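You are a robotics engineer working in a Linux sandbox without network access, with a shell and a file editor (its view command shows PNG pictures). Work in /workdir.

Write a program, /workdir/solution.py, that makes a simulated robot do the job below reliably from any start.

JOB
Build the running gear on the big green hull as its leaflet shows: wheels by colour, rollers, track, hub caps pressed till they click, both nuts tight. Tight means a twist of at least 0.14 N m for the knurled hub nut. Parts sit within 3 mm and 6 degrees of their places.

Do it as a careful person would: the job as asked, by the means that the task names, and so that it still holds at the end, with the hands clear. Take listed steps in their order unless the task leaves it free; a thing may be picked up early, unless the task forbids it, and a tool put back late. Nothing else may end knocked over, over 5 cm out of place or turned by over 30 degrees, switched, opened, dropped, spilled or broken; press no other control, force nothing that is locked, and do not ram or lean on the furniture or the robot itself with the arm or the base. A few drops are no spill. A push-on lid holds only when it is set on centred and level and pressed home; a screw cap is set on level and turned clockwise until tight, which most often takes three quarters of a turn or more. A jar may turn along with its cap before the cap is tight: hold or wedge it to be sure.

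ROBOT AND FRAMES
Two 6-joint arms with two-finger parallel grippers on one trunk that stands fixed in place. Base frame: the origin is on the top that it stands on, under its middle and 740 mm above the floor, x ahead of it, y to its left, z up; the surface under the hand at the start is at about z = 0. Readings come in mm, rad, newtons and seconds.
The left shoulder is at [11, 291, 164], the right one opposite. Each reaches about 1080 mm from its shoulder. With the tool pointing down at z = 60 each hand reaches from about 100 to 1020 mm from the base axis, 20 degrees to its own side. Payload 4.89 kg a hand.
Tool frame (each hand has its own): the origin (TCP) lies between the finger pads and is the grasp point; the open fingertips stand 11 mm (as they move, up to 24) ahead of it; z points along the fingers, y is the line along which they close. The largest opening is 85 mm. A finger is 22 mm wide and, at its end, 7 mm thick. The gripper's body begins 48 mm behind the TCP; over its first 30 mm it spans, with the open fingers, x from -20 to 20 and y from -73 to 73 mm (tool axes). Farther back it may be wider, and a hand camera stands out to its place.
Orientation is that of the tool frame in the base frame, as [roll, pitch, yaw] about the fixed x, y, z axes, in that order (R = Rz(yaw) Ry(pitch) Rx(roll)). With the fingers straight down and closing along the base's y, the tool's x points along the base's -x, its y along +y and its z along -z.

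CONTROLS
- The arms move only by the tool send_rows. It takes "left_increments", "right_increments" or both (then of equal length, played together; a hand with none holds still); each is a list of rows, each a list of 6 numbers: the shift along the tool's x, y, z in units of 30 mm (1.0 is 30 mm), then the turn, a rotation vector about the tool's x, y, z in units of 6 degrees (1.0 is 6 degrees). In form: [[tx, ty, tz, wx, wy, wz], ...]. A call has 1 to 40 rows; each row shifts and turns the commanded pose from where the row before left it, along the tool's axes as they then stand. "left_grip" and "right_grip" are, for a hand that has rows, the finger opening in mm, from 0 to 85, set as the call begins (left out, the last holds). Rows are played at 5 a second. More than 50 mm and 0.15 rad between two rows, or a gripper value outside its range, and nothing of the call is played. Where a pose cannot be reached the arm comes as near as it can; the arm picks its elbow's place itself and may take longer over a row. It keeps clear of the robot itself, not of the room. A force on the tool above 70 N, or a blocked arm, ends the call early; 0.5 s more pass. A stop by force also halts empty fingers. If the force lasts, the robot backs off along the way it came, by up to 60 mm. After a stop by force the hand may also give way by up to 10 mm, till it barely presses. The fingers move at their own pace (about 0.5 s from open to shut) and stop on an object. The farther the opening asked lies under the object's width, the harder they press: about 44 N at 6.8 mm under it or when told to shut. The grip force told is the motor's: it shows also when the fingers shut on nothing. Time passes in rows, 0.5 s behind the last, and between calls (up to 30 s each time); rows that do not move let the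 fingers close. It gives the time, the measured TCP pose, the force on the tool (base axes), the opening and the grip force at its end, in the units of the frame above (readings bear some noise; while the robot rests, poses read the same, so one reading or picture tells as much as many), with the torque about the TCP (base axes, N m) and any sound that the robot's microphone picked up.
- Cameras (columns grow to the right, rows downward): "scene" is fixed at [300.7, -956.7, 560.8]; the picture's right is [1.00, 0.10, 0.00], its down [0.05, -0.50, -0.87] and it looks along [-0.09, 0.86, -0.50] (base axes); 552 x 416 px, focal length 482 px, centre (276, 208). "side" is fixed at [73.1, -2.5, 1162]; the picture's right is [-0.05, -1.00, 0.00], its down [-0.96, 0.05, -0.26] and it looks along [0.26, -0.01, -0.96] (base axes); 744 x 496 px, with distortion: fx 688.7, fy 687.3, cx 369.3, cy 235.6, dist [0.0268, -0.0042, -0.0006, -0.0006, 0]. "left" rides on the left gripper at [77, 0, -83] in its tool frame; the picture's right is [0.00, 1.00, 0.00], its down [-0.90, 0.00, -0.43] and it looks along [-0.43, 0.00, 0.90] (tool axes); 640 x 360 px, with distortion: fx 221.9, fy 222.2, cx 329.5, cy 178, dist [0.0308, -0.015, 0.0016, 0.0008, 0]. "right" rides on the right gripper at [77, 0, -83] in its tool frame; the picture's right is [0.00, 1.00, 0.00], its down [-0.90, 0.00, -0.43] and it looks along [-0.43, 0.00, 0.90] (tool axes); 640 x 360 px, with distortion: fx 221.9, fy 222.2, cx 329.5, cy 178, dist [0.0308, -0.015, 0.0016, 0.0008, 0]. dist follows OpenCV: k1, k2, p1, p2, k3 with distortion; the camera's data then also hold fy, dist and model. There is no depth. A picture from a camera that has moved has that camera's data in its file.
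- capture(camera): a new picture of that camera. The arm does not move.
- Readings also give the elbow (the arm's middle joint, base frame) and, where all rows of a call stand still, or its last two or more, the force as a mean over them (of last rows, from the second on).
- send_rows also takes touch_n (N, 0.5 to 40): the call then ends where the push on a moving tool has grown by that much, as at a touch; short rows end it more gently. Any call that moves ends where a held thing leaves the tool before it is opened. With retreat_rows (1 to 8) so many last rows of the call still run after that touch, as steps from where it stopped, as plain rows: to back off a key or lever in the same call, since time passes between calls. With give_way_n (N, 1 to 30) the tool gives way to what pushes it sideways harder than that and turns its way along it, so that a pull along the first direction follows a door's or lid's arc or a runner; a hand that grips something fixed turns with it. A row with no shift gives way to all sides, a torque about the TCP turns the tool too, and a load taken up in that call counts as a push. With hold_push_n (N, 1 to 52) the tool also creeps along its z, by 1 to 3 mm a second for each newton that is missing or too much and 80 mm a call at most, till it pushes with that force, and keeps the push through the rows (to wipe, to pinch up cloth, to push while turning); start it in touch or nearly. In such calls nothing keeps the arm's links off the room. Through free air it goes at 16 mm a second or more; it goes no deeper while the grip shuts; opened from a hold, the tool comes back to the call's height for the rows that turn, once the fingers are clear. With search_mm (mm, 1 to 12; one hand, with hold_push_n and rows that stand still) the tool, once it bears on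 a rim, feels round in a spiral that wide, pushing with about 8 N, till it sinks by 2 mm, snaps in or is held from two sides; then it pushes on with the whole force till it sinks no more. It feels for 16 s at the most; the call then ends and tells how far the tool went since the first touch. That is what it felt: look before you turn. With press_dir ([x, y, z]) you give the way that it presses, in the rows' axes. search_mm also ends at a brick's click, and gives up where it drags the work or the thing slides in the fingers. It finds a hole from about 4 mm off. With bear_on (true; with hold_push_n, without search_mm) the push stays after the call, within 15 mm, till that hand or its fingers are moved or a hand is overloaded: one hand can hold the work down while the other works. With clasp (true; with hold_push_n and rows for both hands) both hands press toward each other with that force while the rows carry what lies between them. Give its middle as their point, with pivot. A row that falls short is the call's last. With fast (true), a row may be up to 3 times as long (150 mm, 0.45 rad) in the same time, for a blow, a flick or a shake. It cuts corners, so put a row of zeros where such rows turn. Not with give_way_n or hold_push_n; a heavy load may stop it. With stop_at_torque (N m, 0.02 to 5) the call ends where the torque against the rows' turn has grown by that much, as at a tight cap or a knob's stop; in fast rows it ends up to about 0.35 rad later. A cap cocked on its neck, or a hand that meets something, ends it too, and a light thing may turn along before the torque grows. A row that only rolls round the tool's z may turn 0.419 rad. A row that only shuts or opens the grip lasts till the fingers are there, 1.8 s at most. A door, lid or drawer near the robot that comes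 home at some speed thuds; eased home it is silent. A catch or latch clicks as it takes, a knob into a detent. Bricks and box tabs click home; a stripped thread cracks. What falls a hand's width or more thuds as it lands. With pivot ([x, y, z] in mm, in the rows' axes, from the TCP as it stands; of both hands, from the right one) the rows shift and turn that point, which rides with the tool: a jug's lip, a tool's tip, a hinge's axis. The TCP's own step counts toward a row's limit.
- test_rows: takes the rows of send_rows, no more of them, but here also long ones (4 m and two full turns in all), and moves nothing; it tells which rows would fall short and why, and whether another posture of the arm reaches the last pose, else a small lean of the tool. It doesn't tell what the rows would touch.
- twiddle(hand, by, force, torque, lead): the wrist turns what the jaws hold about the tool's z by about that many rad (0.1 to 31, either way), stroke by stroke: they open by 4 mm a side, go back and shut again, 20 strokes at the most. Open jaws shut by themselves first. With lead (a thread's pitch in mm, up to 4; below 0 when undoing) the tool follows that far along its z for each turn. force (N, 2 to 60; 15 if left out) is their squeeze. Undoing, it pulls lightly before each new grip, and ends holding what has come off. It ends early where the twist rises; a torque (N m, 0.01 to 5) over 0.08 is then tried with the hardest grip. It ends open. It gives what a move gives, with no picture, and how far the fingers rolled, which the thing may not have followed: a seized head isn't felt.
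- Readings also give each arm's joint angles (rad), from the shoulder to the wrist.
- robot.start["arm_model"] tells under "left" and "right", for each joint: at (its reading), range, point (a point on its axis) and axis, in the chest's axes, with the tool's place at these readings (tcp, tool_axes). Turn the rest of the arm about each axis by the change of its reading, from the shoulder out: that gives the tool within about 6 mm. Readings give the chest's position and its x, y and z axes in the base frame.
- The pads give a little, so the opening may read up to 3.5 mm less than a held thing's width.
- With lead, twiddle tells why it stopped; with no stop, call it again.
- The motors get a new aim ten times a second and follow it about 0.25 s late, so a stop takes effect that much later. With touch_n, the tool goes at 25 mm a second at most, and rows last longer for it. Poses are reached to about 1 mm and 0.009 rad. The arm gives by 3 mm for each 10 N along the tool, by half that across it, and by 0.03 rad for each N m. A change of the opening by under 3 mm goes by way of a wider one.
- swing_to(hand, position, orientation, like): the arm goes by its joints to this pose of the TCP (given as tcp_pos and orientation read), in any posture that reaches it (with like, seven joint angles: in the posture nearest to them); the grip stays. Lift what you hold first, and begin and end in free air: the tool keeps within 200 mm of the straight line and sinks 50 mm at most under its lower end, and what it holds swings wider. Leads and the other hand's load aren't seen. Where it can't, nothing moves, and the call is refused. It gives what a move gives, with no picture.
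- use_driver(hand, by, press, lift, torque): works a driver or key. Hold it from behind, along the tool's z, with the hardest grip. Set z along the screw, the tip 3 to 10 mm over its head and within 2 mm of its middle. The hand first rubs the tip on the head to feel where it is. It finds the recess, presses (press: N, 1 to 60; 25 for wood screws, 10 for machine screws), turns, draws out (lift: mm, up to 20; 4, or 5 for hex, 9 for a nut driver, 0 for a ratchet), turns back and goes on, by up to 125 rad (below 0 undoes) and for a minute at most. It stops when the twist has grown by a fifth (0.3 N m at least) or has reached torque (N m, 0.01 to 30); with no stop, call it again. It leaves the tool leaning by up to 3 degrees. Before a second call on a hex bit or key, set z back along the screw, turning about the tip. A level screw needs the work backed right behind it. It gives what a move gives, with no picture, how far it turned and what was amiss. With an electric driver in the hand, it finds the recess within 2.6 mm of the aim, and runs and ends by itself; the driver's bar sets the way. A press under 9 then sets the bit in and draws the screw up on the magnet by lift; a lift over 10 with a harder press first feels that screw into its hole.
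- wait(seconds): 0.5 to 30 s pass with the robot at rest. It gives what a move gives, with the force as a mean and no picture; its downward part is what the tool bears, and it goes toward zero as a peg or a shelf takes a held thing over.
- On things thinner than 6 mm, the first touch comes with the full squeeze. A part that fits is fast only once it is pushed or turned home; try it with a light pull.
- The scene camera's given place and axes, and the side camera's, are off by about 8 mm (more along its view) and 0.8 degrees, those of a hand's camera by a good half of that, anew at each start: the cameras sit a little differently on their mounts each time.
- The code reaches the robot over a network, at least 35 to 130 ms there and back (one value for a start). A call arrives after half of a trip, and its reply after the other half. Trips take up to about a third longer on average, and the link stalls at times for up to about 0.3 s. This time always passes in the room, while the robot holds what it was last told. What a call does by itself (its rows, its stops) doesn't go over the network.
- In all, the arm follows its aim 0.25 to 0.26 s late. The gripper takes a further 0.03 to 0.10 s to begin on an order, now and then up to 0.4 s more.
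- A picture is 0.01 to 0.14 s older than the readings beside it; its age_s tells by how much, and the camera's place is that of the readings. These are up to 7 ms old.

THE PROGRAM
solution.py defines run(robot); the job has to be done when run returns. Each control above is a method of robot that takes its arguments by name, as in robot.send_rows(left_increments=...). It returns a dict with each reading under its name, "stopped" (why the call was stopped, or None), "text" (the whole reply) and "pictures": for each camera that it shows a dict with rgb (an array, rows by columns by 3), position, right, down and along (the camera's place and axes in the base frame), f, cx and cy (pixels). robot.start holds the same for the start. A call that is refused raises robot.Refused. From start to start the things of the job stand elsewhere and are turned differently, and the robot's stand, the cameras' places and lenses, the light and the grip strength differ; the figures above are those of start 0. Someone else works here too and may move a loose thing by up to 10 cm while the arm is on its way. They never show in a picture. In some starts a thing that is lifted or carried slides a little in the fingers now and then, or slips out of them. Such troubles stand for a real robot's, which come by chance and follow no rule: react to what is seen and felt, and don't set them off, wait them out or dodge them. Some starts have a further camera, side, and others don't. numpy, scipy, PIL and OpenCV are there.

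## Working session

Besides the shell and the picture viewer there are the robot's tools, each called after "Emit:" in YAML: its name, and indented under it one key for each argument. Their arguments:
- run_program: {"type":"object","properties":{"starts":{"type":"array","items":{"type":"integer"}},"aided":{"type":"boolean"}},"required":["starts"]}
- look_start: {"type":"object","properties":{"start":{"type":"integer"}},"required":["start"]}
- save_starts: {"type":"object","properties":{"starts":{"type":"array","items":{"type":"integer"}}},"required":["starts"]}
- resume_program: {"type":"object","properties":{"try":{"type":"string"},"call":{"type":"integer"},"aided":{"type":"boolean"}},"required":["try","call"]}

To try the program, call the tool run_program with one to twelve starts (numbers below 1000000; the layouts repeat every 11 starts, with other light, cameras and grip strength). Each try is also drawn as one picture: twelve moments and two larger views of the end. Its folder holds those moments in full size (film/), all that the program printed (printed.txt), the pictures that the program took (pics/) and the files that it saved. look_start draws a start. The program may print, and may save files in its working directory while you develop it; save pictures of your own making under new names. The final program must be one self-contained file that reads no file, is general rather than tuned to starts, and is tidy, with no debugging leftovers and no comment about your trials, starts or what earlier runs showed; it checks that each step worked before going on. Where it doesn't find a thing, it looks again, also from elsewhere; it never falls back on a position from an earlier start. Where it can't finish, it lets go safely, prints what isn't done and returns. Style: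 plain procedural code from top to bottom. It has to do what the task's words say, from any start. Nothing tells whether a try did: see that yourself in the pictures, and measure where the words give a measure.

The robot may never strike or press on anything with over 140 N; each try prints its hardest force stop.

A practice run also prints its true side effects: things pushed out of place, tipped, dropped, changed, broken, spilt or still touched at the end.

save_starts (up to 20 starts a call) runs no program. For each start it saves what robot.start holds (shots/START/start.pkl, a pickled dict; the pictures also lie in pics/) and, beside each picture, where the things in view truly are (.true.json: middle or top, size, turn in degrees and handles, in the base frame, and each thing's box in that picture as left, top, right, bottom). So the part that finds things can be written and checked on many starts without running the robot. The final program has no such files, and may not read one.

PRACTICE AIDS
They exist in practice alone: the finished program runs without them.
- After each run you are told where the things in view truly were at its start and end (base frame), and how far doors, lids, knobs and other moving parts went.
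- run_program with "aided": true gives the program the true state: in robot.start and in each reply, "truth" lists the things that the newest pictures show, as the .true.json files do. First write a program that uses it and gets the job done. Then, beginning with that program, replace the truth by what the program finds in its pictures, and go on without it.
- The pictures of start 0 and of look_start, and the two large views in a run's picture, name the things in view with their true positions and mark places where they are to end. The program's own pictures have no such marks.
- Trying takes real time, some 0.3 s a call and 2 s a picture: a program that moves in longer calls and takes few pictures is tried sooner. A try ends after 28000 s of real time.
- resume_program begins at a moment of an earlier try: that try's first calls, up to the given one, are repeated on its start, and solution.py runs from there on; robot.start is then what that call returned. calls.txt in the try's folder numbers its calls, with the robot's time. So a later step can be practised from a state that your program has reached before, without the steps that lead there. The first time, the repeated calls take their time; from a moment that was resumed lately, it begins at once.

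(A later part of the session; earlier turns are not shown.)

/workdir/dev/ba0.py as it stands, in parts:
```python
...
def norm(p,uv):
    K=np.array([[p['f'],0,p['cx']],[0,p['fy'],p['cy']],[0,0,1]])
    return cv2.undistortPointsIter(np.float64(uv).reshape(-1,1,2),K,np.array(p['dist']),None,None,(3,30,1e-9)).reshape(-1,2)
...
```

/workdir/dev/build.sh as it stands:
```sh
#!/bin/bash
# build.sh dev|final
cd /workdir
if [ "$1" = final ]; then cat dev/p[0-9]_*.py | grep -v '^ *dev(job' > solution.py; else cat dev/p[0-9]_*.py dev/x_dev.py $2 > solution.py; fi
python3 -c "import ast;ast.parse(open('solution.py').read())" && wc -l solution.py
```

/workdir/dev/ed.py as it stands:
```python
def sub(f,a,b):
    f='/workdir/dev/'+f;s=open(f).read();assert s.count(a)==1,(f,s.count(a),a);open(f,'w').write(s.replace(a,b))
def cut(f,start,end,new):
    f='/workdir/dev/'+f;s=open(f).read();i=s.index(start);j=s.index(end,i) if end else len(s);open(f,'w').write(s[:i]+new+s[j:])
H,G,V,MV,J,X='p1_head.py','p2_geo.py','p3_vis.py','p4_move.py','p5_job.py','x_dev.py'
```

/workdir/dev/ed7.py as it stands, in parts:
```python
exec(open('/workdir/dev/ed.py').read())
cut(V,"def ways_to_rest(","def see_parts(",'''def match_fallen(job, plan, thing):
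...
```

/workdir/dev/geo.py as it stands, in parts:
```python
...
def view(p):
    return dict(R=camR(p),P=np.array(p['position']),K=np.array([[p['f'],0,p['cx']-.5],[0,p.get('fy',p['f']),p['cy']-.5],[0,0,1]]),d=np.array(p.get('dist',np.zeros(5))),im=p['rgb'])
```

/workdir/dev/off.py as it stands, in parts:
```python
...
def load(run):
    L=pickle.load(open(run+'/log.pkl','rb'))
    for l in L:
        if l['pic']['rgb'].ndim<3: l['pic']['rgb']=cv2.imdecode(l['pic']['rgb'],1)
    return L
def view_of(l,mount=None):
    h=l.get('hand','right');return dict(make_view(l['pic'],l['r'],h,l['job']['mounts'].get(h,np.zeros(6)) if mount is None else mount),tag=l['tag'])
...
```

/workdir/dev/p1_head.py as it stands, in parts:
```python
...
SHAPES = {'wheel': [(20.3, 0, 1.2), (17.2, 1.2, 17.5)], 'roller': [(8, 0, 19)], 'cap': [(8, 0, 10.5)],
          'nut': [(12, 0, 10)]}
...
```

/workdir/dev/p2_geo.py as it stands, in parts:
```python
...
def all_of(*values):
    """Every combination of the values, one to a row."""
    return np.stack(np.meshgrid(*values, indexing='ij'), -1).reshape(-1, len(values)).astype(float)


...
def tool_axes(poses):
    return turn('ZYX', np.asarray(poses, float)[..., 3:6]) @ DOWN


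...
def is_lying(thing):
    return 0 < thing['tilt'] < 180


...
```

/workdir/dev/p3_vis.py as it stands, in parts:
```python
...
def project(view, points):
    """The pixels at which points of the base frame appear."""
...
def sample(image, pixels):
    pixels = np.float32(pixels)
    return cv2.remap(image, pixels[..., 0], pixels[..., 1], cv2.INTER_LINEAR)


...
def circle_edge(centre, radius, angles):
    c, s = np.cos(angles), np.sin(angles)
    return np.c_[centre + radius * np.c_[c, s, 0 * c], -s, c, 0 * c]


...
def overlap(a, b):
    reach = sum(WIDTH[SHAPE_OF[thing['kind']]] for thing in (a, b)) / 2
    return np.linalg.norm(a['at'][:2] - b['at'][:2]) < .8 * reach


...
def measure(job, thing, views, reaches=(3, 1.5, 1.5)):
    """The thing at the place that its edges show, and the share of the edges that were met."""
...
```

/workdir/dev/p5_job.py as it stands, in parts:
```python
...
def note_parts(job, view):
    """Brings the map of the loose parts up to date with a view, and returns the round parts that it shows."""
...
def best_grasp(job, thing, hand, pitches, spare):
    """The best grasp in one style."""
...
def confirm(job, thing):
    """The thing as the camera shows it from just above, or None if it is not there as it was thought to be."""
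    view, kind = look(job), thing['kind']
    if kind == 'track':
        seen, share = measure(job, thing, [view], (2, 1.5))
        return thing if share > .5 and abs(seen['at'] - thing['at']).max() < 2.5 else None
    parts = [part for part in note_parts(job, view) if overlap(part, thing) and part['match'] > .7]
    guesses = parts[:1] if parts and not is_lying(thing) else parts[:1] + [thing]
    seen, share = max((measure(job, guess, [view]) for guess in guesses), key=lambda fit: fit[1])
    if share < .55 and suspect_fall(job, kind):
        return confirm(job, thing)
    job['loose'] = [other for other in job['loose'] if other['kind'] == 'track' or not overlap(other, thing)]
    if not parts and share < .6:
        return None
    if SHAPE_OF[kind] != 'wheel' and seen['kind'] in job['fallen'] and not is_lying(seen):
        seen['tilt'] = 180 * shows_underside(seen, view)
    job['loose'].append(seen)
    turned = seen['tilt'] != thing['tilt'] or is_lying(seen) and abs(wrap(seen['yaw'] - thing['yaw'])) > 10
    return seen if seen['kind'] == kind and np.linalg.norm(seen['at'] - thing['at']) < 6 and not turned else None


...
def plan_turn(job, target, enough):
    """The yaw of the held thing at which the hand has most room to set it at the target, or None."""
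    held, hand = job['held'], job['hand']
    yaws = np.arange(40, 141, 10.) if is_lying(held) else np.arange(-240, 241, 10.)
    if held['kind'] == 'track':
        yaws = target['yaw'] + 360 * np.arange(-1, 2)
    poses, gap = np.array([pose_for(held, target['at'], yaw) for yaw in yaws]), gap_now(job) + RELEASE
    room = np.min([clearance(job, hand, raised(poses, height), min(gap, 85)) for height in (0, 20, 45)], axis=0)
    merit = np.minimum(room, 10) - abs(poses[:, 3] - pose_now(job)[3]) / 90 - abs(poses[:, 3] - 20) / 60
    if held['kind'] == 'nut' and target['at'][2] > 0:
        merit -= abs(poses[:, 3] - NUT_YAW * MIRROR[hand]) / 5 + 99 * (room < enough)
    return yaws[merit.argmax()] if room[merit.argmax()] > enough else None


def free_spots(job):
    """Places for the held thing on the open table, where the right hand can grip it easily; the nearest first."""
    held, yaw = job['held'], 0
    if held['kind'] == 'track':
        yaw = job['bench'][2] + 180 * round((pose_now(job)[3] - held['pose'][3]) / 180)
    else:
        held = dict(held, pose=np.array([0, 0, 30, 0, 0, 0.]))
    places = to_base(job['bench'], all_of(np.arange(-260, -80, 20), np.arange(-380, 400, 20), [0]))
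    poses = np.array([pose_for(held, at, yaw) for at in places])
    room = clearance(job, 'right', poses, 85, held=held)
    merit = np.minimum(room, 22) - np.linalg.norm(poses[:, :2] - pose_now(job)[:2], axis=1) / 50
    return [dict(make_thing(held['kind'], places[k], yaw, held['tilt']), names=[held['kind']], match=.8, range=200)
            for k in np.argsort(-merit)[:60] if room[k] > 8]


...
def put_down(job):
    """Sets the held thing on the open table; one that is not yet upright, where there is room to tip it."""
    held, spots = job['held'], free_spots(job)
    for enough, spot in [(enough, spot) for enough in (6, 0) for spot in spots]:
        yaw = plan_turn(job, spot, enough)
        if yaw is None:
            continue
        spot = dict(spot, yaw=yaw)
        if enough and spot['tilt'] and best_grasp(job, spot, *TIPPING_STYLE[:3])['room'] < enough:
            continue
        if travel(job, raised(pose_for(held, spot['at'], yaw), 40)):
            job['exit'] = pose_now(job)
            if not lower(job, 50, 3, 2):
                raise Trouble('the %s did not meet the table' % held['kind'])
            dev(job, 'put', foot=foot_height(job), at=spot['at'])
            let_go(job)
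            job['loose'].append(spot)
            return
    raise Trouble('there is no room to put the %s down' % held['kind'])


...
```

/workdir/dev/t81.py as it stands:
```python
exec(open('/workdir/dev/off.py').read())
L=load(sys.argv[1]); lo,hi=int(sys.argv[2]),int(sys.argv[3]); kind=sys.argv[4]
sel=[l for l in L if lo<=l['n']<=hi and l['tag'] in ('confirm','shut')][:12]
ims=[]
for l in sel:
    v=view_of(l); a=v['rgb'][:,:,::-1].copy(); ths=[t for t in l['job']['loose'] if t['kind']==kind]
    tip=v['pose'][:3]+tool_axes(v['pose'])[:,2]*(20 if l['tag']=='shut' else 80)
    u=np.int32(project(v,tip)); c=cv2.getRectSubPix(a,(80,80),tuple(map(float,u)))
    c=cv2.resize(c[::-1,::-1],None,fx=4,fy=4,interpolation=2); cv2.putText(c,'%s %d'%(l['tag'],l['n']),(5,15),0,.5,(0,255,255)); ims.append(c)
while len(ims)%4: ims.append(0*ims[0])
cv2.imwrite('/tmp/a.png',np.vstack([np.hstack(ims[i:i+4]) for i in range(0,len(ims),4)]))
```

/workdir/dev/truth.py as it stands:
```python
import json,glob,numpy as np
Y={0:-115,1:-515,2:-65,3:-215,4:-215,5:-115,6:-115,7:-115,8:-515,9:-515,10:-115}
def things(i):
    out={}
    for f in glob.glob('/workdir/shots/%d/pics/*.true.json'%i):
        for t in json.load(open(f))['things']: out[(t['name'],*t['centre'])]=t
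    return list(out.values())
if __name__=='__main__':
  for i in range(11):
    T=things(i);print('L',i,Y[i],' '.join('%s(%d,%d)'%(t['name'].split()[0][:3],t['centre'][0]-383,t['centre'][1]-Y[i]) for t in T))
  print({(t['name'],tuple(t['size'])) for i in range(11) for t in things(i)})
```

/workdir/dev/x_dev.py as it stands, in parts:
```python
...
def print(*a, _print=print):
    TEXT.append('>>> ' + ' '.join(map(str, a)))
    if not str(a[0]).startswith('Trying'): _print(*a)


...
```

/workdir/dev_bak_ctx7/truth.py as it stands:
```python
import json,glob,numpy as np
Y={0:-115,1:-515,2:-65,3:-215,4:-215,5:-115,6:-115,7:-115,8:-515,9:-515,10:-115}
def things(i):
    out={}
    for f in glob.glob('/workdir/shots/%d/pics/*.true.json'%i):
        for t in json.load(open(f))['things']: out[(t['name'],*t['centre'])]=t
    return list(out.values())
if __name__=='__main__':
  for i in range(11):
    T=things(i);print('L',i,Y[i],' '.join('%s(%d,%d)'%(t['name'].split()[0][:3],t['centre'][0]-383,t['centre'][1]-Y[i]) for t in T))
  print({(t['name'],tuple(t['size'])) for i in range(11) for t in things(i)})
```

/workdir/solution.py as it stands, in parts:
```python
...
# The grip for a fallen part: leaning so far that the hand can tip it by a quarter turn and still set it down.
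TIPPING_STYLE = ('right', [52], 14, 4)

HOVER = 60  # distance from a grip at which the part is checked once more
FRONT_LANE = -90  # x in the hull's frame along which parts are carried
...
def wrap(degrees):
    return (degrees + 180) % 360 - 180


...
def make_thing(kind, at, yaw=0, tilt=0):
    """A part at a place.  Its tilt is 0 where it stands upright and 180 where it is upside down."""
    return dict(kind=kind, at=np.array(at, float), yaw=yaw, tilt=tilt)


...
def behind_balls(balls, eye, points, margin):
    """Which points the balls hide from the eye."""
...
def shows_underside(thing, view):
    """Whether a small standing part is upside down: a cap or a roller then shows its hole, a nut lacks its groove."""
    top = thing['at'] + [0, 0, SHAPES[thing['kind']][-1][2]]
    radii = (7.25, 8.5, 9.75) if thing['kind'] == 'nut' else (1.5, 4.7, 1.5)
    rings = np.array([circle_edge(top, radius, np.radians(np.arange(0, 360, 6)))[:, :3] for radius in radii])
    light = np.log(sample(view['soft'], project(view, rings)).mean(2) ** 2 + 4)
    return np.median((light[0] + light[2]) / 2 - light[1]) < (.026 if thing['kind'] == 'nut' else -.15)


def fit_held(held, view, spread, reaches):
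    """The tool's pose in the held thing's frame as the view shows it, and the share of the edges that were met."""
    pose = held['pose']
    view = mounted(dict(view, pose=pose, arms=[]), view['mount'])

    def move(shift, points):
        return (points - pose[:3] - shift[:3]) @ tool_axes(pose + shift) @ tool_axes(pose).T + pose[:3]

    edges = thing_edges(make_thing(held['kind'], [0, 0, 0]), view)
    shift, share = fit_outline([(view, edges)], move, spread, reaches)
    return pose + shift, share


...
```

```bash
cd /workdir; cat > dev/t85.py <<'E'
exec(open('/workdir/dev/off.py').read())
def score(thing,view,reach):
    top=thing['at']+[0,0,SHAPES[thing['kind']][-1][2]]
    rings=np.array([circle_edge(top,r,np.radians(np.arange(0,360,15)))[:,:3] for r in (1.5,4.7)])
    out=[]
    for sh in all_of(np.arange(-reach,reach+.1),np.arange(-reach,reach+.1),[0]):
        light=np.log(sample(view['soft'],project(view,rings+sh)).mean(2)**2+4); out.append(np.median(light[0]-light[1]))
    return min(out)
R={}
for d in sorted(glob.glob('/workdir/runs/020_*'))[:8]+sorted(glob.glob('/workdir/runs/02[24]_*'))+sorted(glob.glob('/workdir/runs/019_*')):
    for l in load(d):
        if l['tag']!='confirm': continue
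        v=view_of(l); tip=v['pose'][:3]+tool_axes(v['pose'])[:,2]*84
        ths=[t for t in l['job']['loose'] if t['kind'] in('cap','roller') and np.linalg.norm(t['at']-tip)<25 and not is_lying(t)]
        if not ths: continue
        job=dict(l['job'],now=l['r']); th=ths[0]
        parts=[p for p in note_parts(job,v) if overlap(p,th) and p['match']>.7]
        s,share=measure(job,(parts+[th])[0],[v])
        if is_lying(s) or s['kind']!=th['kind'] or share<.5: continue
        R.setdefault((th['kind'],'020' in d),[]).append((round(float(score(s,v,0)),2),round(float(score(s,v,2)),2),round(float(score(s,v,3)),2),d[-11:],l['n']))
for k,v in R.items():
    v.sort(key=lambda x:x[2]); print(k,len(v)); print(v[:4] if k[1] else [x[:3] for x in v])
E
python3 dev/t85.py
```

```text
('roller', True) 27
[(0.07, 0.07, -0.07, '020_start49', 277), (0.15, 0.08, -0.07, '020_start49', 301), (0.04, -0.01, -0.07, '020_start50', 343), (0.08, -0.02, -0.06, '020_start46', 293)]
('cap', True) 50
[(0.03, -0.0, -0.02, '020_start50', 490), (0.02, 0.01, 0.0, '020_start45', 356), (0.01, 0.0, 0.0, '020_start48', 521), (-0.0, -0.0, -0.0, '020_start49', 393)]
('roller', False) 27
[(-1.26, -1.26, -1.26), (-1.12, -1.12, -1.12), (-1.01, -1.11, -1.11), (-1.1, -1.1, -1.1), (-0.98, -1.04, -1.04), (-0.97, -1.02, -1.02), (-0.87, -0.97, -0.97), (-0.96, -0.96, -0.96), (-0.68, -0.82, -0.82), (-0.67, -0.79, -0.79), (-0.64, -0.79, -0.79), (-0.64, -0.77, -0.77), (-0.72, -0.76, -0.76), (-0.62, -0.75, -0.75), (-0.62, -0.7, -0.7), (-0.64, -0.7, -0.7), (-0.59, -0.65, -0.65), (-0.63, -0.63, -0.63), (0.06, 0.06, -0.04), (0.11, -0.0, -0.03), (0.13, 0.01, -0.02), (0.06, 0.05, -0.02), (0.09, 0.0, -0.01), (0.09, 0.09, -0.01), (0.1, -0.01, -0.01), (0.13, 0.02, 0.0), (0.09, 0.05, 0.01)]
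('cap', False) 35
[(-1.14, -1.14, -1.14), (-1.04, -1.04, -1.04), (-1.01, -1.01, -1.01), (-0.85, -1.01, -1.01), (-0.86, -1.0, -1.0), (-0.99, -0.99, -0.99), (-0.81, -0.98, -0.98), (-0.88, -0.96, -0.96), (-0.94, -0.94, -0.94), (-0.93, -0.93, -0.93), (-0.79, -0.91, -0.91), (-0.9, -0.9, -0.9), (-0.09, -0.7, -0.88), (-0.86, -0.86, -0.86), (-0.82, -0.86, -0.86), (-0.07, -0.69, -0.83), (-0.73, -0.83, -0.83), (-0.8, -0.8, -0.8), (-0.03, -0.57, -0.8), (-0.09, -0.71, -0.77), (-0.74, -0.74, -0.74), (0.08, -0.03, -0.09), (-0.03, -0.04, -0.04), (0.03, 0.02, -0.02), (0.01, -0.0, -0.02), (0.05, 0.02, -0.0), (0.01, -0.0, -0.0), (0.02, 0.01, 0.01), (0.04, 0.01, 0.01), (0.02, 0.02, 0.02), (0.03, 0.02, 0.02), (0.03, 0.02, 0.02), (0.08, 0.04, 0.03), (0.04, 0.03, 0.03), (0.07, 0.04, 0.04)]
```

```bash
cd /workdir; python3 - <<'E'
exec(open('/workdir/dev/ed.py').read())
cut(V,"    radii = (7.25, 8.5, 9.75) if","\n\ndef fit_held","""    radii, reach, limit = ((7.25, 8.5, 9.75), 0, .026) if thing['kind'] == 'nut' else ((1.5, 4.7, 1.5), 3, -.3)
    rings = np.array([circle_edge(top, radius, np.radians(np.arange(0, 360, 6)))[:, :3] for radius in radii])
    for shift in all_of(range(-reach, reach + 1), range(-reach, reach + 1), [0]):
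        light = np.log(sample(view['soft'], project(view, rings + shift)).mean(2) ** 2 + 4)
        if np.median((light[0] + light[2]) / 2 - light[1]) < limit:
            return True
    return False
""")
sub(J,"abs(wrap(seen['yaw'] - thing['yaw'])) > 10","abs(wrap(seen['yaw'] - thing['yaw'])) > 25")
sub(J,"""    yaws = np.arange(40, 141, 10.) if is_lying(held) else np.arange(-240, 241, 10.)
    if held['kind'] == 'track':
""","""    yaws = np.arange(-240, 241, 10.)
    if held['kind'] == 'track' or is_lying(held):
""")
sub(J,"""    return [dict(make_thing(held['kind'], places[k], yaw, held['tilt']), names=[held['kind']], match=.8, range=200)
            for k in np.argsort(-merit)[:60] if room[k] > 8]
""","""    return [dict(make_thing(held['kind'], places[k], turned, held['tilt']), names=[held['kind']], match=.8, range=200)
            for k in np.argsort(-merit)[:60] if room[k] > 8 for turned in (LYING_YAWS if is_lying(held) else [yaw])]
""")
sub(J,"best_grasp(job, spot, *TIPPING_STYLE[:3])['room'] < enough:","best_grasp(job, spot, *TIPPING_STYLE[:3])['room'] < TIPPING_STYLE[3] + 1:")
sub(H,"TIPPING_STYLE = ('right', [52], 14, 4)\n","TIPPING_STYLE = ('right', [52], 14, 4)\nLYING_YAWS = (80, 60, 100, 40, 120, 140)  # how a part that is half tipped may be laid down\n")
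E
grep -n "def confirm" -A22 dev/p5_job.py | tail -4; dev/build.sh final; python3 dev/lint.py; awk 'length>120' solution.py; dev/build.sh dev dev/e10.py
```

```text
293-
294-
295-def back_out(job):
296-    """Leaves a narrow place along the line that was noted for it."""
1775 solution.py
unused top ['run']
no doc []
1775 lines
1909 solution.py
```

Emit:
run_program:
  starts: [4,2,7]
  aided: true

```text
start 4: the program ran to its end; ended at 722 s after 390 calls; force stops 0; side effects: none; picture: runs/025_start4/film.png
truly, at the start (base frame, mm): road wheel middle [334.0, 166.0, 10.0], turned -85.0 degrees; road wheel middle [242.0, 67.0, 10.0], turned -119.0 degrees; road wheel middle [472.0, 131.0, 10.0], turned 86.0 degrees; road wheel middle [431.0, 56.0, 10.0], turned 9.0 degrees; road wheel middle [334.0, 47.0, 10.0], turned 140.0 degrees; road wheel middle [171.0, 117.0, 10.0], turned -90.0 degrees; idler wheel middle [636.0, 89.0, 10.0], turned -11.0 degrees; toothed drive wheel middle [575.0, 177.0, 10.0], turned 29.0 degrees; return roller middle [516.0, -379.0, 10.0], turned -88.0 degrees; return roller middle [390.0, -538.0, 10.0], turned -84.0 degrees; return roller middle [385.0, -491.0, 10.0], turned 8.0 degrees; moulded track middle [262.0, -200.0, 9.0], turned -98.0 degrees; hub cap middle [310.0, -501.0, 6.0], turned -112.0 degrees; hub cap middle [165.0, -390.0, 6.0], turned 151.0 degrees; hub cap middle [120.0, -534.0, 6.0], turned 63.0 degrees; hub cap middle [277.0, -458.0, 6.0], turned -124.0 degrees
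truly, at the end (base frame, mm): road wheel middle [383.0, -87.0, 162.0], turned -86.0 degrees; road wheel middle [242.0, 67.0, 10.0], turned -119.0 degrees; road wheel middle [472.0, 131.0, 10.0], turned 86.0 degrees; road wheel middle [431.0, 56.0, 10.0], turned 9.0 degrees; road wheel middle [334.0, 47.0, 10.0], turned 140.0 degrees; road wheel middle [171.0, 117.0, 10.0], turned -90.0 degrees; idler wheel middle [404.0, -42.0, 162.0], turned -20.0 degrees; toothed drive wheel middle [575.0, 177.0, 10.0], turned 29.0 degrees; return roller middle [495.0, -464.0, 10.0], turned -87.0 degrees; return roller middle [203.0, -14.0, 10.0], turned -60.0 degrees; return roller middle [413.0, -113.0, 162.0], turned 28.0 degrees; moulded track middle [262.0, -200.0, 9.0], turned -98.0 degrees; hub cap middle [310.0, -501.0, 6.0], turned -112.0 degrees; hub cap middle [165.0, -390.0, 6.0], turned 151.0 degrees; hub cap middle [120.0, -534.0, 6.0], turned 63.0 degrees; hub cap middle [277.0, -458.0, 6.0], turned -124.0 degrees

start 2: the program ran to its end; ended at 971 s after 509 calls; force stops 0; side effects: none; picture: runs/025_start2/film.png
truly, at the start (base frame, mm): road wheel middle [337.0, 353.0, 10.0], turned -117.0 degrees; road wheel middle [270.0, 194.0, 10.0], turned -112.0 degrees; road wheel middle [456.0, 357.0, 10.0], turned 38.0 degrees; road wheel middle [432.0, 208.0, 10.0], turned 54.0 degrees; road wheel middle [349.0, 214.0, 10.0], turned -85.0 degrees; road wheel middle [170.0, 207.0, 10.0], turned -77.0 degrees; idler wheel middle [622.0, 209.0, 10.0], turned 142.0 degrees; toothed drive wheel middle [612.0, 280.0, 10.0], turned -71.0 degrees; return roller middle [303.0, -274.0, 10.0], turned -170.0 degrees; return roller middle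 [495.0, -262.0, 10.0], turned 109.0 degrees; return roller middle [447.0, -414.0, 10.0], turned -164.0 degrees; moulded track middle [207.0, -57.0, 9.0], turned 67.0 degrees; hub cap middle [233.0, -282.0, 6.0], turned 139.0 degrees; hub cap middle [285.0, -365.0, 6.0], turned 23.0 degrees; hub cap middle [191.0, -411.0, 6.0], turned 162.0 degrees; hub cap middle [440.0, -374.0, 6.0], turned -65.0 degrees
truly, at the end (base frame, mm): road wheel middle [382.0, 62.0, 162.0], turned -77.0 degrees; road wheel middle [270.0, 194.0, 10.0], turned -112.0 degrees; road wheel middle [456.0, 357.0, 10.0], turned 38.0 degrees; road wheel middle [432.0, 208.0, 10.0], turned 54.0 degrees; road wheel middle [349.0, 214.0, 10.0], turned -85.0 degrees; road wheel middle [170.0, 207.0, 10.0], turned -77.0 degrees; idler wheel middle [404.0, 108.0, 162.0], turned 173.0 degrees; toothed drive wheel middle [612.0, 280.0, 10.0], turned -71.0 degrees; return roller middle [303.0, -274.0, 10.0], turned -170.0 degrees; return roller middle [495.0, -262.0, 10.0], turned 109.0 degrees; return roller middle [413.0, 36.0, 162.0], turned -7.0 degrees; moulded track middle [207.0, -57.0, 9.0], turned 67.0 degrees; hub cap middle [382.0, 62.0, 180.0], turned 160.0 degrees; hub cap middle [285.0, -365.0, 6.0], turned 23.0 degrees; hub cap middle [260.0, -143.0, 7.0], turned -51.0 degrees; hub cap middle [440.0, -374.0, 6.0], turned -65.0 degrees

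start 7: the program ran to its end; ended at 945 s after 525 calls; force stops 0; side effects: none; picture: runs/025_start7/film.png
truly, at the start (base frame, mm): road wheel middle [356.0, 316.0, 10.0], turned -175.0 degrees; road wheel middle [216.0, 155.0, 10.0], turned -74.0 degrees; road wheel middle [405.0, 230.0, 10.0], turned -87.0 degrees; road wheel middle [514.0, 49.0, 10.0], turned -175.0 degrees; road wheel middle [325.0, 178.0, 10.0], turned 105.0 degrees; road wheel middle [127.0, 210.0, 10.0], turned -127.0 degrees; idler wheel middle [490.0, 163.0, 10.0], turned -66.0 degrees; toothed drive wheel middle [589.0, 198.0, 10.0], turned -69.0 degrees; return roller middle [392.0, -356.0, 10.0], turned 33.0 degrees; return roller middle [378.0, -442.0, 10.0], turned -131.0 degrees; return roller middle [481.0, -424.0, 10.0], turned -62.0 degrees; moulded track middle [280.0, -114.0, 9.0], turned -92.0 degrees; hub cap middle [206.0, -292.0, 6.0], turned -64.0 degrees; hub cap middle [250.0, -437.0, 6.0], turned -126.0 degrees; hub cap middle [177.0, -434.0, 6.0], turned -167.0 degrees; hub cap middle [261.0, -369.0, 6.0], turned 63.0 degrees
truly, at the end (base frame, mm): road wheel middle [383.0, 13.0, 162.0], turned -135.0 degrees; road wheel middle [216.0, 155.0, 10.0], turned -74.0 degrees; road wheel middle [405.0, 230.0, 10.0], turned -87.0 degrees; road wheel middle [514.0, 49.0, 10.0], turned -175.0 degrees; road wheel middle [325.0, 178.0, 10.0], turned 105.0 degrees; road wheel middle [127.0, 210.0, 10.0], turned -127.0 degrees; idler wheel middle [405.0, 59.0, 162.0], turned -48.0 degrees; toothed drive wheel middle [589.0, 198.0, 10.0], turned -69.0 degrees; return roller middle [392.0, -356.0, 10.0], turned 33.0 degrees; return roller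 middle [414.0, -13.0, 162.0], turned -10.0 degrees; return roller middle [481.0, -424.0, 10.0], turned -62.0 degrees; moulded track middle [280.0, -114.0, 9.0], turned -92.0 degrees; hub cap middle [206.0, -292.0, 6.0], turned -64.0 degrees; hub cap middle [383.0, 13.0, 178.0], turned -29.0 degrees; hub cap middle [177.0, -434.0, 6.0], turned -167.0 degrees; hub cap middle [261.0, -369.0, 6.0], turned 63.0 degrees
```

```bash
cd /workdir; for s in 4 2 7; do echo == $s; cut -c1-70 runs/025_start$s/probe.txt; done; f(){ grep -v '   ! ' runs/$1/log.txt | sed -E 's/ F\[[^]]*\] M\[[^]]*\]//' | grep -vE ' (set|done|home) ' | sed -E 's/ kind=/ /; s/ hand=r//; s/len=[0-9]+//; s/  0\.  0\.  0\.//' | awk -v a=$2 -v b=$3 '{n=substr($1,2)+0} (n>=a && n<=b) || /^>>>/' | cut -c1-110; }; f 025_start4 60 150; echo; f 025_start2 200 400 | grep -E 'cap|>>>|thumb' | head -40
```

```text
== 4
roller upset at [202.8 -35.1   0. ] t 118.0 n 74
  end grip done 133.6 {'kind': 'roller', 'tilt': 90, 'pose': array([ -
   fitted roller 324.3 175 {'roller': 'roller'}
   fitted dark wheel 357.2 196 {'roller': 'roller'}
cap upset at [ 282.9 -595.1    0. ] t 385.8 n 206
  end grip done 517.6 {'kind': 'cap', 'tilt': 90, 'pose': array([  0. 
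   fitted cap 606.2 308 {'roller': 'roller', 'cap': 'cap'}
   fitted idler 671.4 363 {'roller': 'roller', 'cap': 'cap'}
   fitted nut 722.2 390 {'roller': 'roller', 'cap': 'cap'}
== 2
roller upset at [ 262.3 -204.9    0. ] t 120.1 n 82
  end grip done 142.2 {'kind': 'roller', 'tilt': 90, 'pose': array([ -
   fitted roller 311.3 187 {'roller': 'roller'}
   fitted dark wheel 349.5 217 {'roller': 'roller'}
cap upset at [ 262.3 -204.9    0. ] t 391.6 n 239
  end grip done 524.0 {'kind': 'cap', 'tilt': 90, 'pose': array([  0. 
   fitted cap 640.8 350 {'roller': 'roller', 'cap': 'cap'}
   fitted idler 717.3 386 {'roller': 'roller', 'cap': 'cap'}
nut upset at [ 262.3 -244.9    0. ] t 759.8 n 408
  end grip done 786.3 {'kind': 'nut', 'tilt': 90, 'pose': array([  0. 
   fitted nut 970.6 509 {'roller': 'roller', 'cap': 'cap', 'nut': 'nut
== 7
roller upset at [182.7 -35.1   0. ] t 111.4 n 76
  end grip done 131.0 {'kind': 'roller', 'tilt': 90, 'pose': array([ -
   fitted roller 276.2 173 {'roller': 'roller'}
   fitted dark wheel 311.6 198 {'roller': 'roller'}
cap upset at [202.7 -15.1   0. ] t 349.9 n 211
  end grip done 374.6 {'kind': 'cap', 'tilt': 90, 'pose': array([  0. 
   fitted cap 547.2 315 {'roller': 'roller', 'cap': 'cap'}
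   fitted idler 688.1 398 {'roller': 'roller', 'cap': 'cap', 'wheel': 
nut upset at [202.7 -15.1   0. ] t 733.0 n 414
  end grip done 758.5 {'kind': 'nut', 'tilt': 90, 'pose': array([  0. 
   fitted nut 944.7 525 {'roller': 'roller', 'cap': 'cap', 'wheel': 'i
c72 t115 0 roller put g15.8 foot=4.84 at=[202.8 -35.1   0. ] 
c74 t118 0  plan g24.0 rolle at=[202.8 -35.1] ch=[-50.  20.   0.  -7.   0.] tilt=90 room=7.25  
c81 t132 0 roller shut g20.2 rolle at=[201.5 -31.9] ch=[-50.  20.   0.  -7.   0.] tilt=90 room=7.25  
c86 t141 0 roller put g20.2 foot=-0.40 at=[202.8 -35.1   0. ] 
c88 t144 0  plan g28.5 rolle at=[202.8 -35.1] ch=[80. 52.] tilt=90 room=6.62  
c102 t168 0 roller shut g16.1 rolle at=[204.  -34.3] ch=[80. 52.] tilt=90 room=6.62  
c107 t180 0 roller put g16.1 foot=3.05 at=[202.8 -15.1   0. ] 
c109 t183 0  plan g24.8 rolle at=[202.8 -15.1] ch=[0. 0. 0. 0. 0.] tilt=0 room=13.00  
c115 t196 0  plan g33.8 rolle at=[201.2 -13.7] ch=[-0.  0.] tilt=90 room=8.58  
c121 t207 0 roller shut g16.0 rolle at=[201.8 -14.2] ch=[-0.  0.] tilt=90 room=8.58  
c126 t217 0 roller put g16.0 foot=0.10 at=[202.8 -15.1   0. ] 
c128 t220 0  plan g23.6 rolle at=[202.8 -15.1] ch=[60. 52.] tilt=90 room=6.62  
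c133 t226 0  plan g29.8 rolle at=[ 515.2 -378.4] ch=[  0. -30.  30.   0.   0.] tilt=0 room=10.00  
c139 t253 0  plan g0.0 rolle at=[ 517.8 -378.3] ch=[  0. -30.  30.   0.   0.] tilt=90 room=9.92  

c237 t389 2 cap put g16.1 foot=5.32 at=[ 262.3 -204.9    0. ] 
c239 t392 2  plan g24.5 cap at=[ 262.3 -204.9] ch=[30. 20.] tilt=90 room=9.54  
c245 t418 2  plan g30.3 cap at=[ 266.6 -214.6] ch=[-70.  52.   0.   0.   0.] tilt=180 room=11.08  
c254 t441 2 cap shut g16.0 cap at=[ 266.3 -212.8] ch=[-70.  52.   0.   0.   0.] tilt=180 room=11.08  
c265 t462 2 cap put g16.0 foot=6.00 at=[ 262.3 -204.9    0. ] 
c267 t465 2  plan g23.8 cap at=[ 262.3 -204.9] ch=[30. 20.] tilt=90 room=9.54  
c273 t494 2  plan g30.4 cap at=[ 251.1 -185.9] ch=[15. 20.] tilt=90 room=9.54  
c285 t522 2 cap shut g11.8 cap at=[ 251.4 -185.3] ch=[15. 20.] tilt=90 room=9.54  
c290 t532 2 cap put g11.7 foot=-2.20 at=[ 282.3 -184.9    0. ] 
c292 t534 2  plan g20.4 cap at=[ 282.3 -184.9] ch=[120.  52.   0.   0.   0.] tilt=90 room=9.47  
c306 t561 2 cap shut g16.1 cap at=[ 283.5 -183.1] ch=[120.  52.   0.   0.   0.] tilt=90 room=9.47  
c311 t571 2 cap put g16.1 foot=9.17 at=[ 262.3 -144.9    0. ] 
c313 t574 2  plan g24.4 cap at=[ 262.3 -144.9] ch=[0. 0. 0. 0. 0.] tilt=0 room=13.01  
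c318 t592 2  plan g34.5 cap at=[ 231.7 -282.7] ch=[ 0. 10.] tilt=0 room=11.35  
c328 t613 2 cap shut g15.8 cap at=[ 231.6 -282.4] ch=[ 0. 10.] tilt=0 room=11.35  
c335 t620 2 cap over g15.8 dhull=[ 0.6 -0.6  0. ] share=0.81 dheld=[-0.   0.1  0.2 -0.   0.1  0. ] met=0.85 
c341 t629 2 cap touch g15.8 foot=173.29 
c343 t632 2 cap push g15.8 foot=168.99 
c349 t640 2  thumb g0.0 z=184.86 
```

```bash
cd /workdir; f(){ grep -v '   ! ' runs/$1/log.txt | sed -E 's/ F\[[^]]*\] M\[[^]]*\]//' | grep -vE ' (set|done|home) ' | sed -E 's/ kind=/ /; s/ hand=r//; s/len=[0-9]+//; s/  0\.  0\.  0\.//' | awk -v a=$2 -v b=$3 '{n=substr($1,2)+0} (n>=a && n<=b) || /^>>>/' | cut -c1-110; }; f 025_start4 140 176; python3 - <<'E'
import pickle
for n,name,k,r in pickle.load(open('/workdir/runs/025_start2/calls.pkl','rb')):
    if 340<=n<=351: print(n,name,{a:b for a,b in k.items() if 'incr' not in a and a!='press_dir'},r['right_tcp_pos'],r['right_ft_force'],r['right_finger_gap'],r.get('heard'))
E
python3 dev/t81.py runs/025_start4 105 170 roller
```

```text
c152 t288 0  pulled g0.0 pull=[-23.3 -86.9] went=[-22.2 -88.2  -3. ] 
c155 t290 0  plan g0.0 rolle at=[ 385.  -491.4] ch=[0. 0. 0. 0. 0.] tilt=0 room=13.00  
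c163 t308 0 roller shut g16.0 rolle at=[ 385.4 -491.2] ch=[0. 0. 0. 0. 0.] tilt=0 room=13.00  
c168 t314 0 roller over g16.0 dhull=[-0.3  0.2 -0.1] share=0.68 dheld=[0.1 0.1 0.3 0.  0.2 0. ] met=0.66 
c172 t321 0 roller touch g16.0 foot=151.54 
c175 t324 1  plan g24.1 dark  at=[333.9 166.1] ch=[0. 0. 0. 0. 0.] tilt=0 room=13.00  
340 send_rows {} [383.2, 62.9, 218.0] [0.2, -0.5, 0.3] 15.8 None
341 send_rows {'touch_n': 4} [382.6, 62.6, 201.9] [-0.2, 0.1, 1.0] 15.8 None
342 send_rows {'hold_push_n': 8} [382.3, 62.6, 200.5] [-1.1, -1.6, 7.6] 15.8 snap
343 send_rows {'hold_push_n': 18} [382.7, 62.8, 197.6] [-2.8, -2.1, 16.0] 15.8 None
344 send_rows {'right_grip': 23.8} [382.9, 62.8, 198.8] [1.2, 1.1, -0.1] 24.2 pop
345 send_rows {} [381.1, 62.4, 234.3] [-0.5, 0.0, 0.1] 24.2 None
347 send_rows {'right_grip': 0.0} [383.3, 62.5, 221.7] [0.2, 0.7, -0.5] 0.0 None
348 send_rows {'touch_n': 4} [383.4, 62.9, 209.4] [0.5, 0.3, 1.2] 0.0 snap
349 send_rows {'hold_push_n': 18} [383.4, 62.9, 209.1] [-3.1, -3.2, 18.2] 0.0 None
350 send_rows {} [381.5, 61.9, 213.8] [0.2, -0.4, -0.1] 0.0 None
```

View /tmp/a.png

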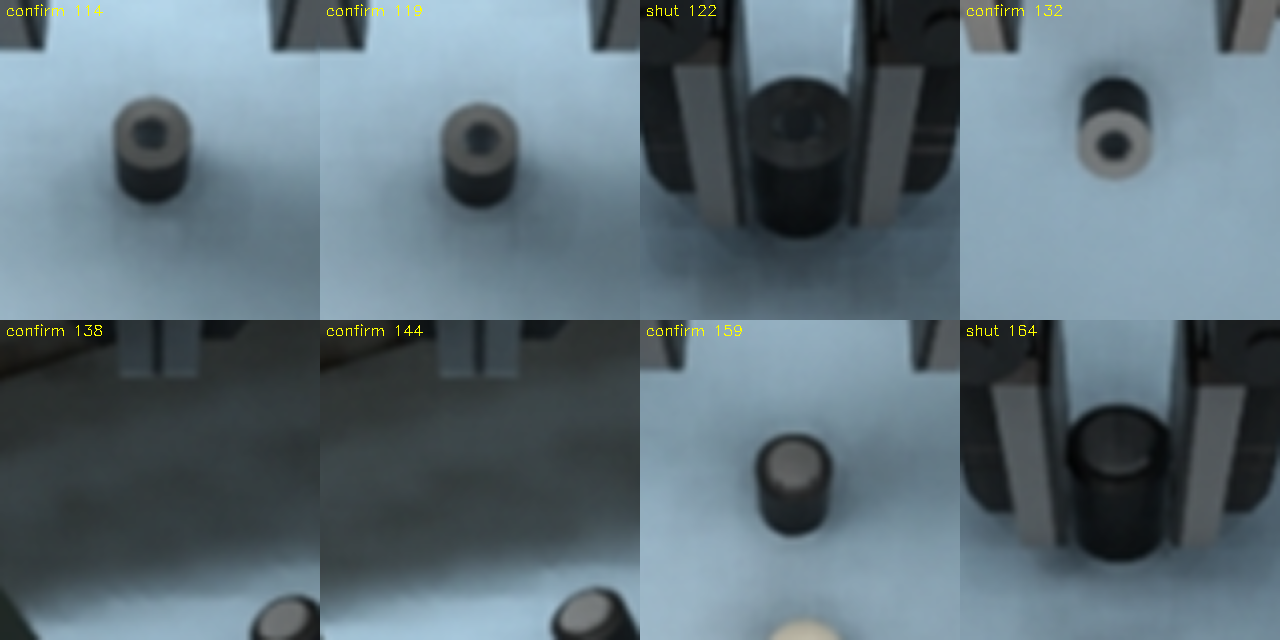

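```bash
cd /workdir; python3 - <<'E'
import pickle
print([(n,r.get('heard')) for n,name,k,r in pickle.load(open('/workdir/runs/025_start2/calls.pkl','rb')) if r.get('heard')])
E
grep -h thumb runs/020_*/log.txt | cut -c1-150
cat > dev/t86.py <<'E'
exec(open('/workdir/dev/off.py').read())
S=[]
for d in sorted(glob.glob('/workdir/runs/020_*'))+sorted(glob.glob('/workdir/runs/02[245]_*'))+sorted(glob.glob('/workdir/runs/019_*')):
    for l in load(d):
        if l['tag']!='confirm': continue
        v=view_of(l); tip=v['pose'][:3]+tool_axes(v['pose'])[:,2]*84
        ths=[t for t in l['job']['loose'] if t['kind'] in('cap','roller') and np.linalg.norm(t['at']-tip)<45]
        if not ths: continue
        th=min(ths,key=lambda t:np.linalg.norm(t['at']-tip))
        l['pic']['rgb']=cv2.imencode('.png',l['pic']['rgb'])[1]
        S.append((d[-11:],l,th))
pickle.dump(S,open('/tmp/S.pkl','wb')); print(len(S))
E
python3 dev/t86.py
```

```text
[(342, 'snap'), (344, 'pop'), (348, 'snap')]
c378 t519 12  thumb F[-3.5, 0.8, 17.2] M[0.06, 0.14, -0.03] g0.1 z=183.76 snap
345
```

```bash
cd /workdir; cat > dev/t87.py <<'E'
exec(open('/workdir/dev/off.py').read())
S=pickle.load(open('/tmp/S.pkl','rb')); out=[]; ims=[]
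kind=sys.argv[1]
for d,l,th in S:
    if th['kind']!=kind: continue
    l=dict(l,pic=dict(l['pic'],rgb=cv2.imdecode(l['pic']['rgb'],1))); v=view_of(l)
    job=dict(l['job'],now=l['r'],fallen={kind:kind}); job['loose']=[dict(t) if t is not th else t for t in job['loose']]
    look=lambda job: v
    confirm(job,th)
    near=[t for t in job['loose'] if t['kind']==kind and np.linalg.norm(t['at']-th['at'])<25]
    lab='%d'%near[0]['tilt'] if near else '-'
    out.append((d,l['n'],th['tilt'],lab))
    if not d.startswith('020') or lab!='0':
        u=np.int32(project(v,(near[0] if near else th)['at']+[0,0,8])); c=cv2.getRectSubPix(v['rgb'][:,:,::-1].copy(),(56,56),tuple(map(float,u)))
        c=cv2.resize(c[::-1,::-1],None,fx=2,fy=2,interpolation=2); cv2.putText(c,'%s %s'%(lab,'N' if d.startswith('020') else ''),(2,12),0,.5,(0,0,255)); cv2.putText(c,'%d'%(len(out)-1),(2,108),0,.35,(0,255,255)); ims.append(c)
import collections; print(collections.Counter(o[3] for o in out if o[0].startswith('020')))
while len(ims)%14: ims.append(0*ims[0])
cv2.imwrite('/tmp/%s.png'%kind,np.vstack([np.hstack(ims[i:i+14]) for i in range(0,len(ims),14)]))
E
(python3 dev/t87.py roller & python3 dev/t87.py cap; wait)
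```

```text
Still running in the background as job /tmp/bash_jobs.1000/f34f91d4a057 (pid 10006).
```

View /tmp/roller.png

```text
The path /tmp/roller.png does not exist. Please provide a valid path.
```

View /tmp/cap.png

```text
The path /tmp/cap.png does not exist. Please provide a valid path.
```

```bash
cat /tmp/bash_jobs.1000/f34f91d4a057/stdout /tmp/bash_jobs.1000/f34f91d4a057/stderr | tail
```

```text
Counter({'0': 76})
Counter({'0': 43})
```

View /tmp/roller.png

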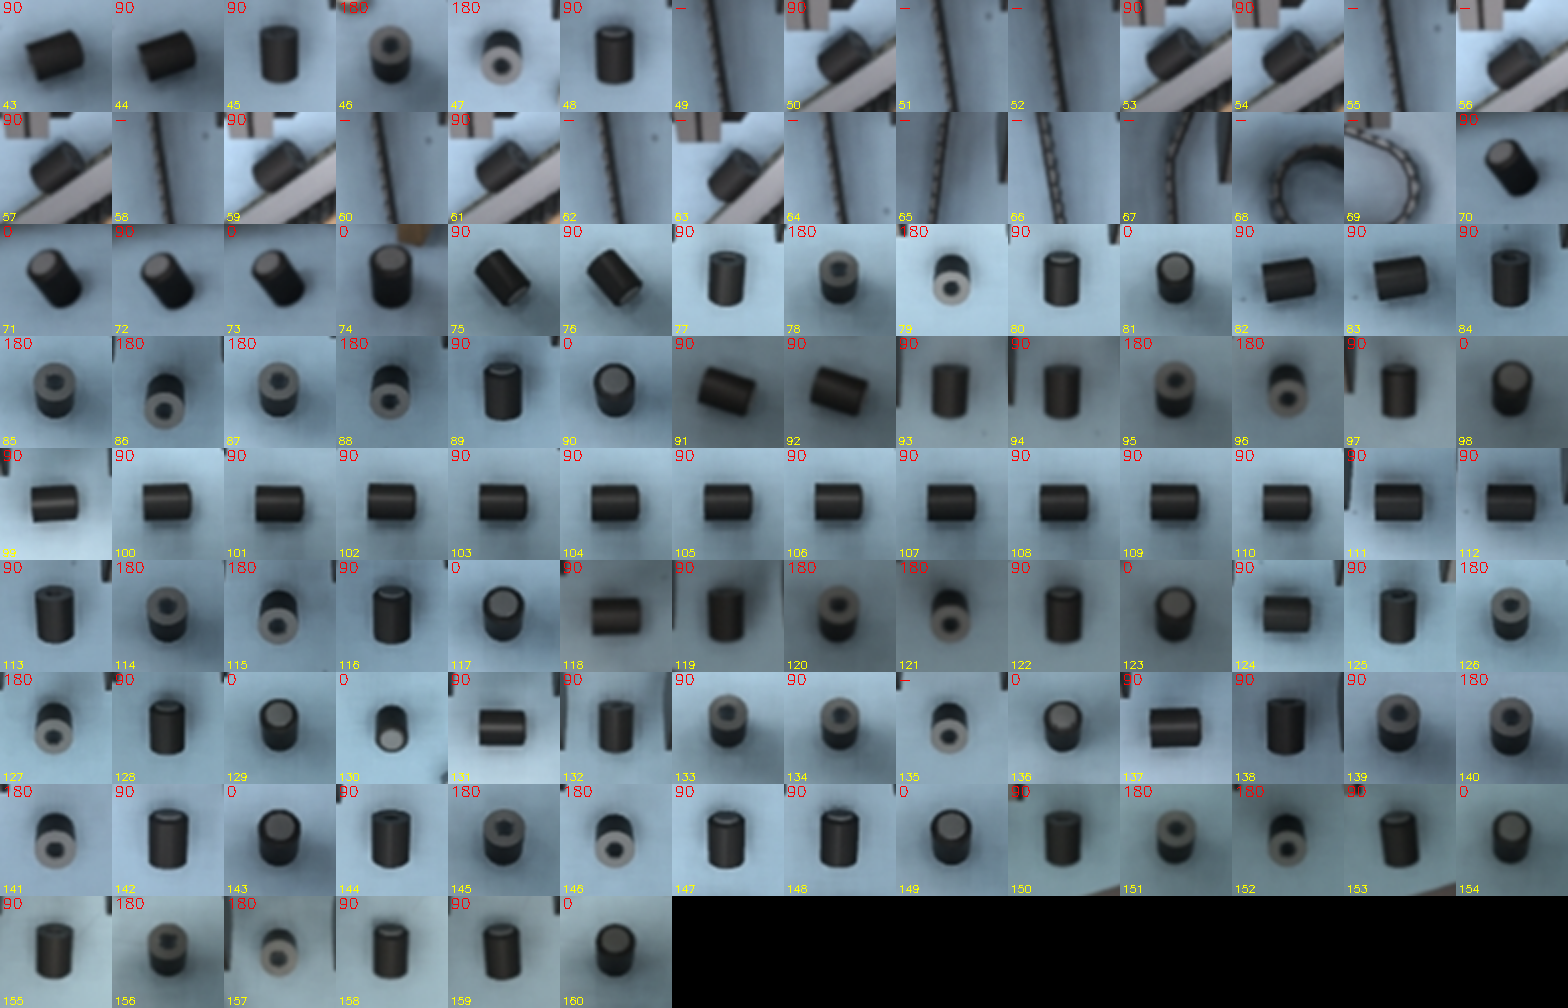

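View /tmp/cap.png

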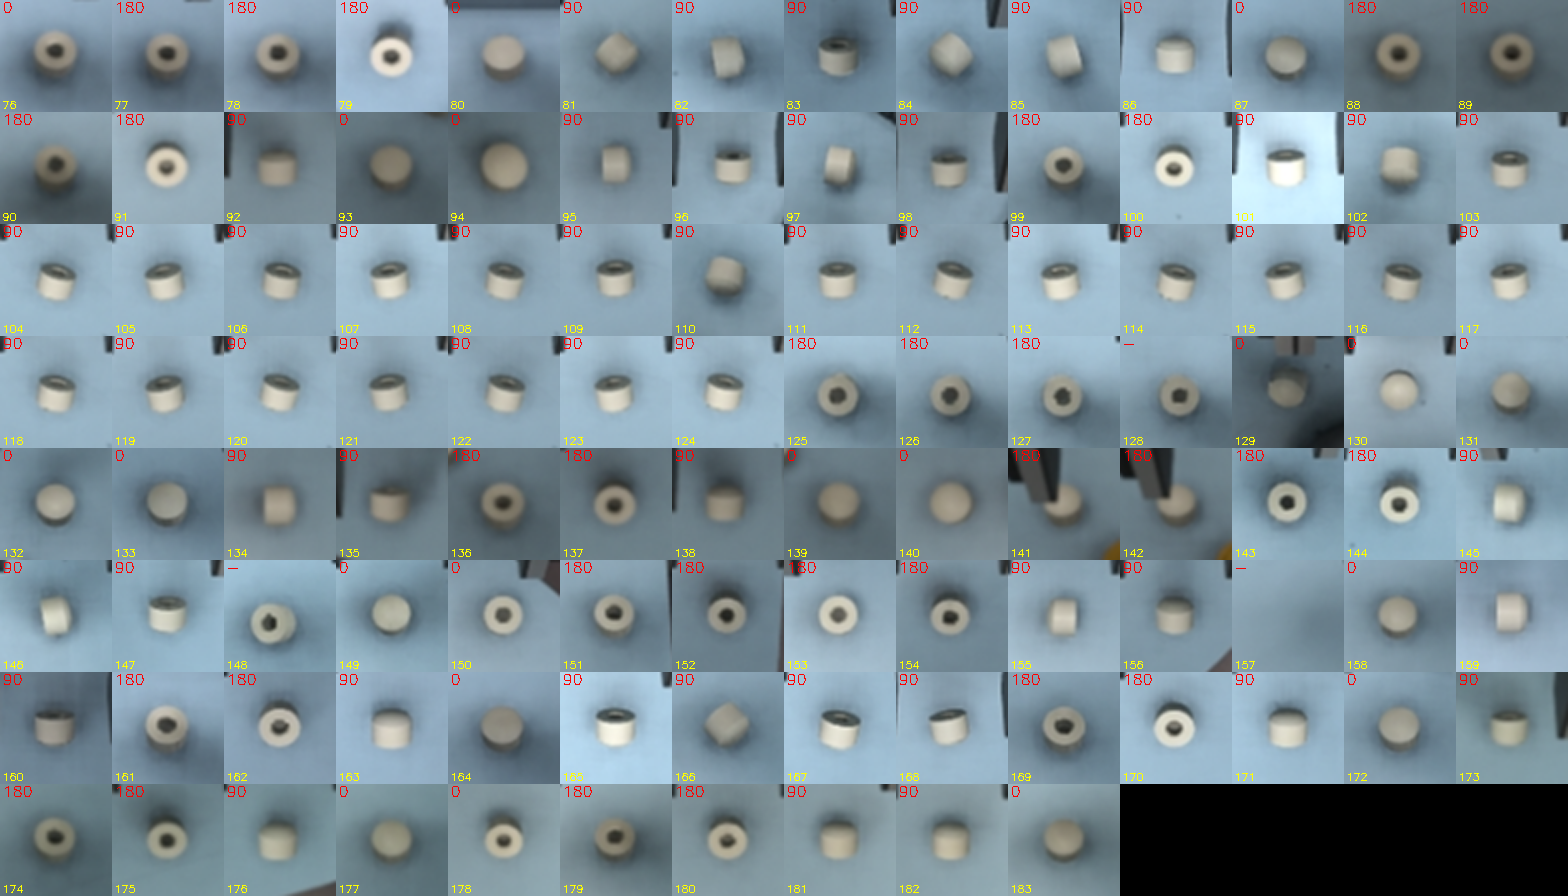

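```bash
cd /workdir; python3 - <<'E'
exec(open('/workdir/dev/ed.py').read())
sub(V,"""        if np.median((light[0] + light[2]) / 2 - light[1]) < limit:
""","""        hidden = behind_balls(view['robot'], view['place'], (top + shift)[None], 3)[0]
        if np.median((light[0] + light[2]) / 2 - light[1]) < limit and not hidden:
""")
E
cat > dev/t88.py <<'E'
exec(open('/workdir/dev/off.py').read())
S=[s for s in pickle.load(open('/tmp/S.pkl','rb')) if s[2]['kind']=='cap']
for i in (77,79,91,100,141,142,144,152):
    d,l,th=S[i]; l=dict(l,pic=dict(l['pic'],rgb=cv2.imdecode(l['pic']['rgb'],1))); v=view_of(l)
    job=dict(l['job'],now=l['r'],fallen={'cap':'cap'}); look=lambda job: v
    confirm(job,th); print(i,[t['tilt'] for t in job['loose'] if t['kind']=='cap' and np.linalg.norm(t['at']-th['at'])<25])
E
python3 dev/t88.py; dev/build.sh final; python3 dev/lint.py; awk 'length>120' solution.py; cp solution.py final_v2.py; md5sum solution.py; diff final_v1.py solution.py | grep -c '^[<>]'
```

```text
77 [180]
79 [180]
91 [180]
100 [180]
141 [0]
142 [0]
144 [180]
152 [180]
1776 solution.py
unused top ['run']
no doc []
1776 lines
b5aa3838130724b8498dd838d49ef8c6  solution.py
77
```

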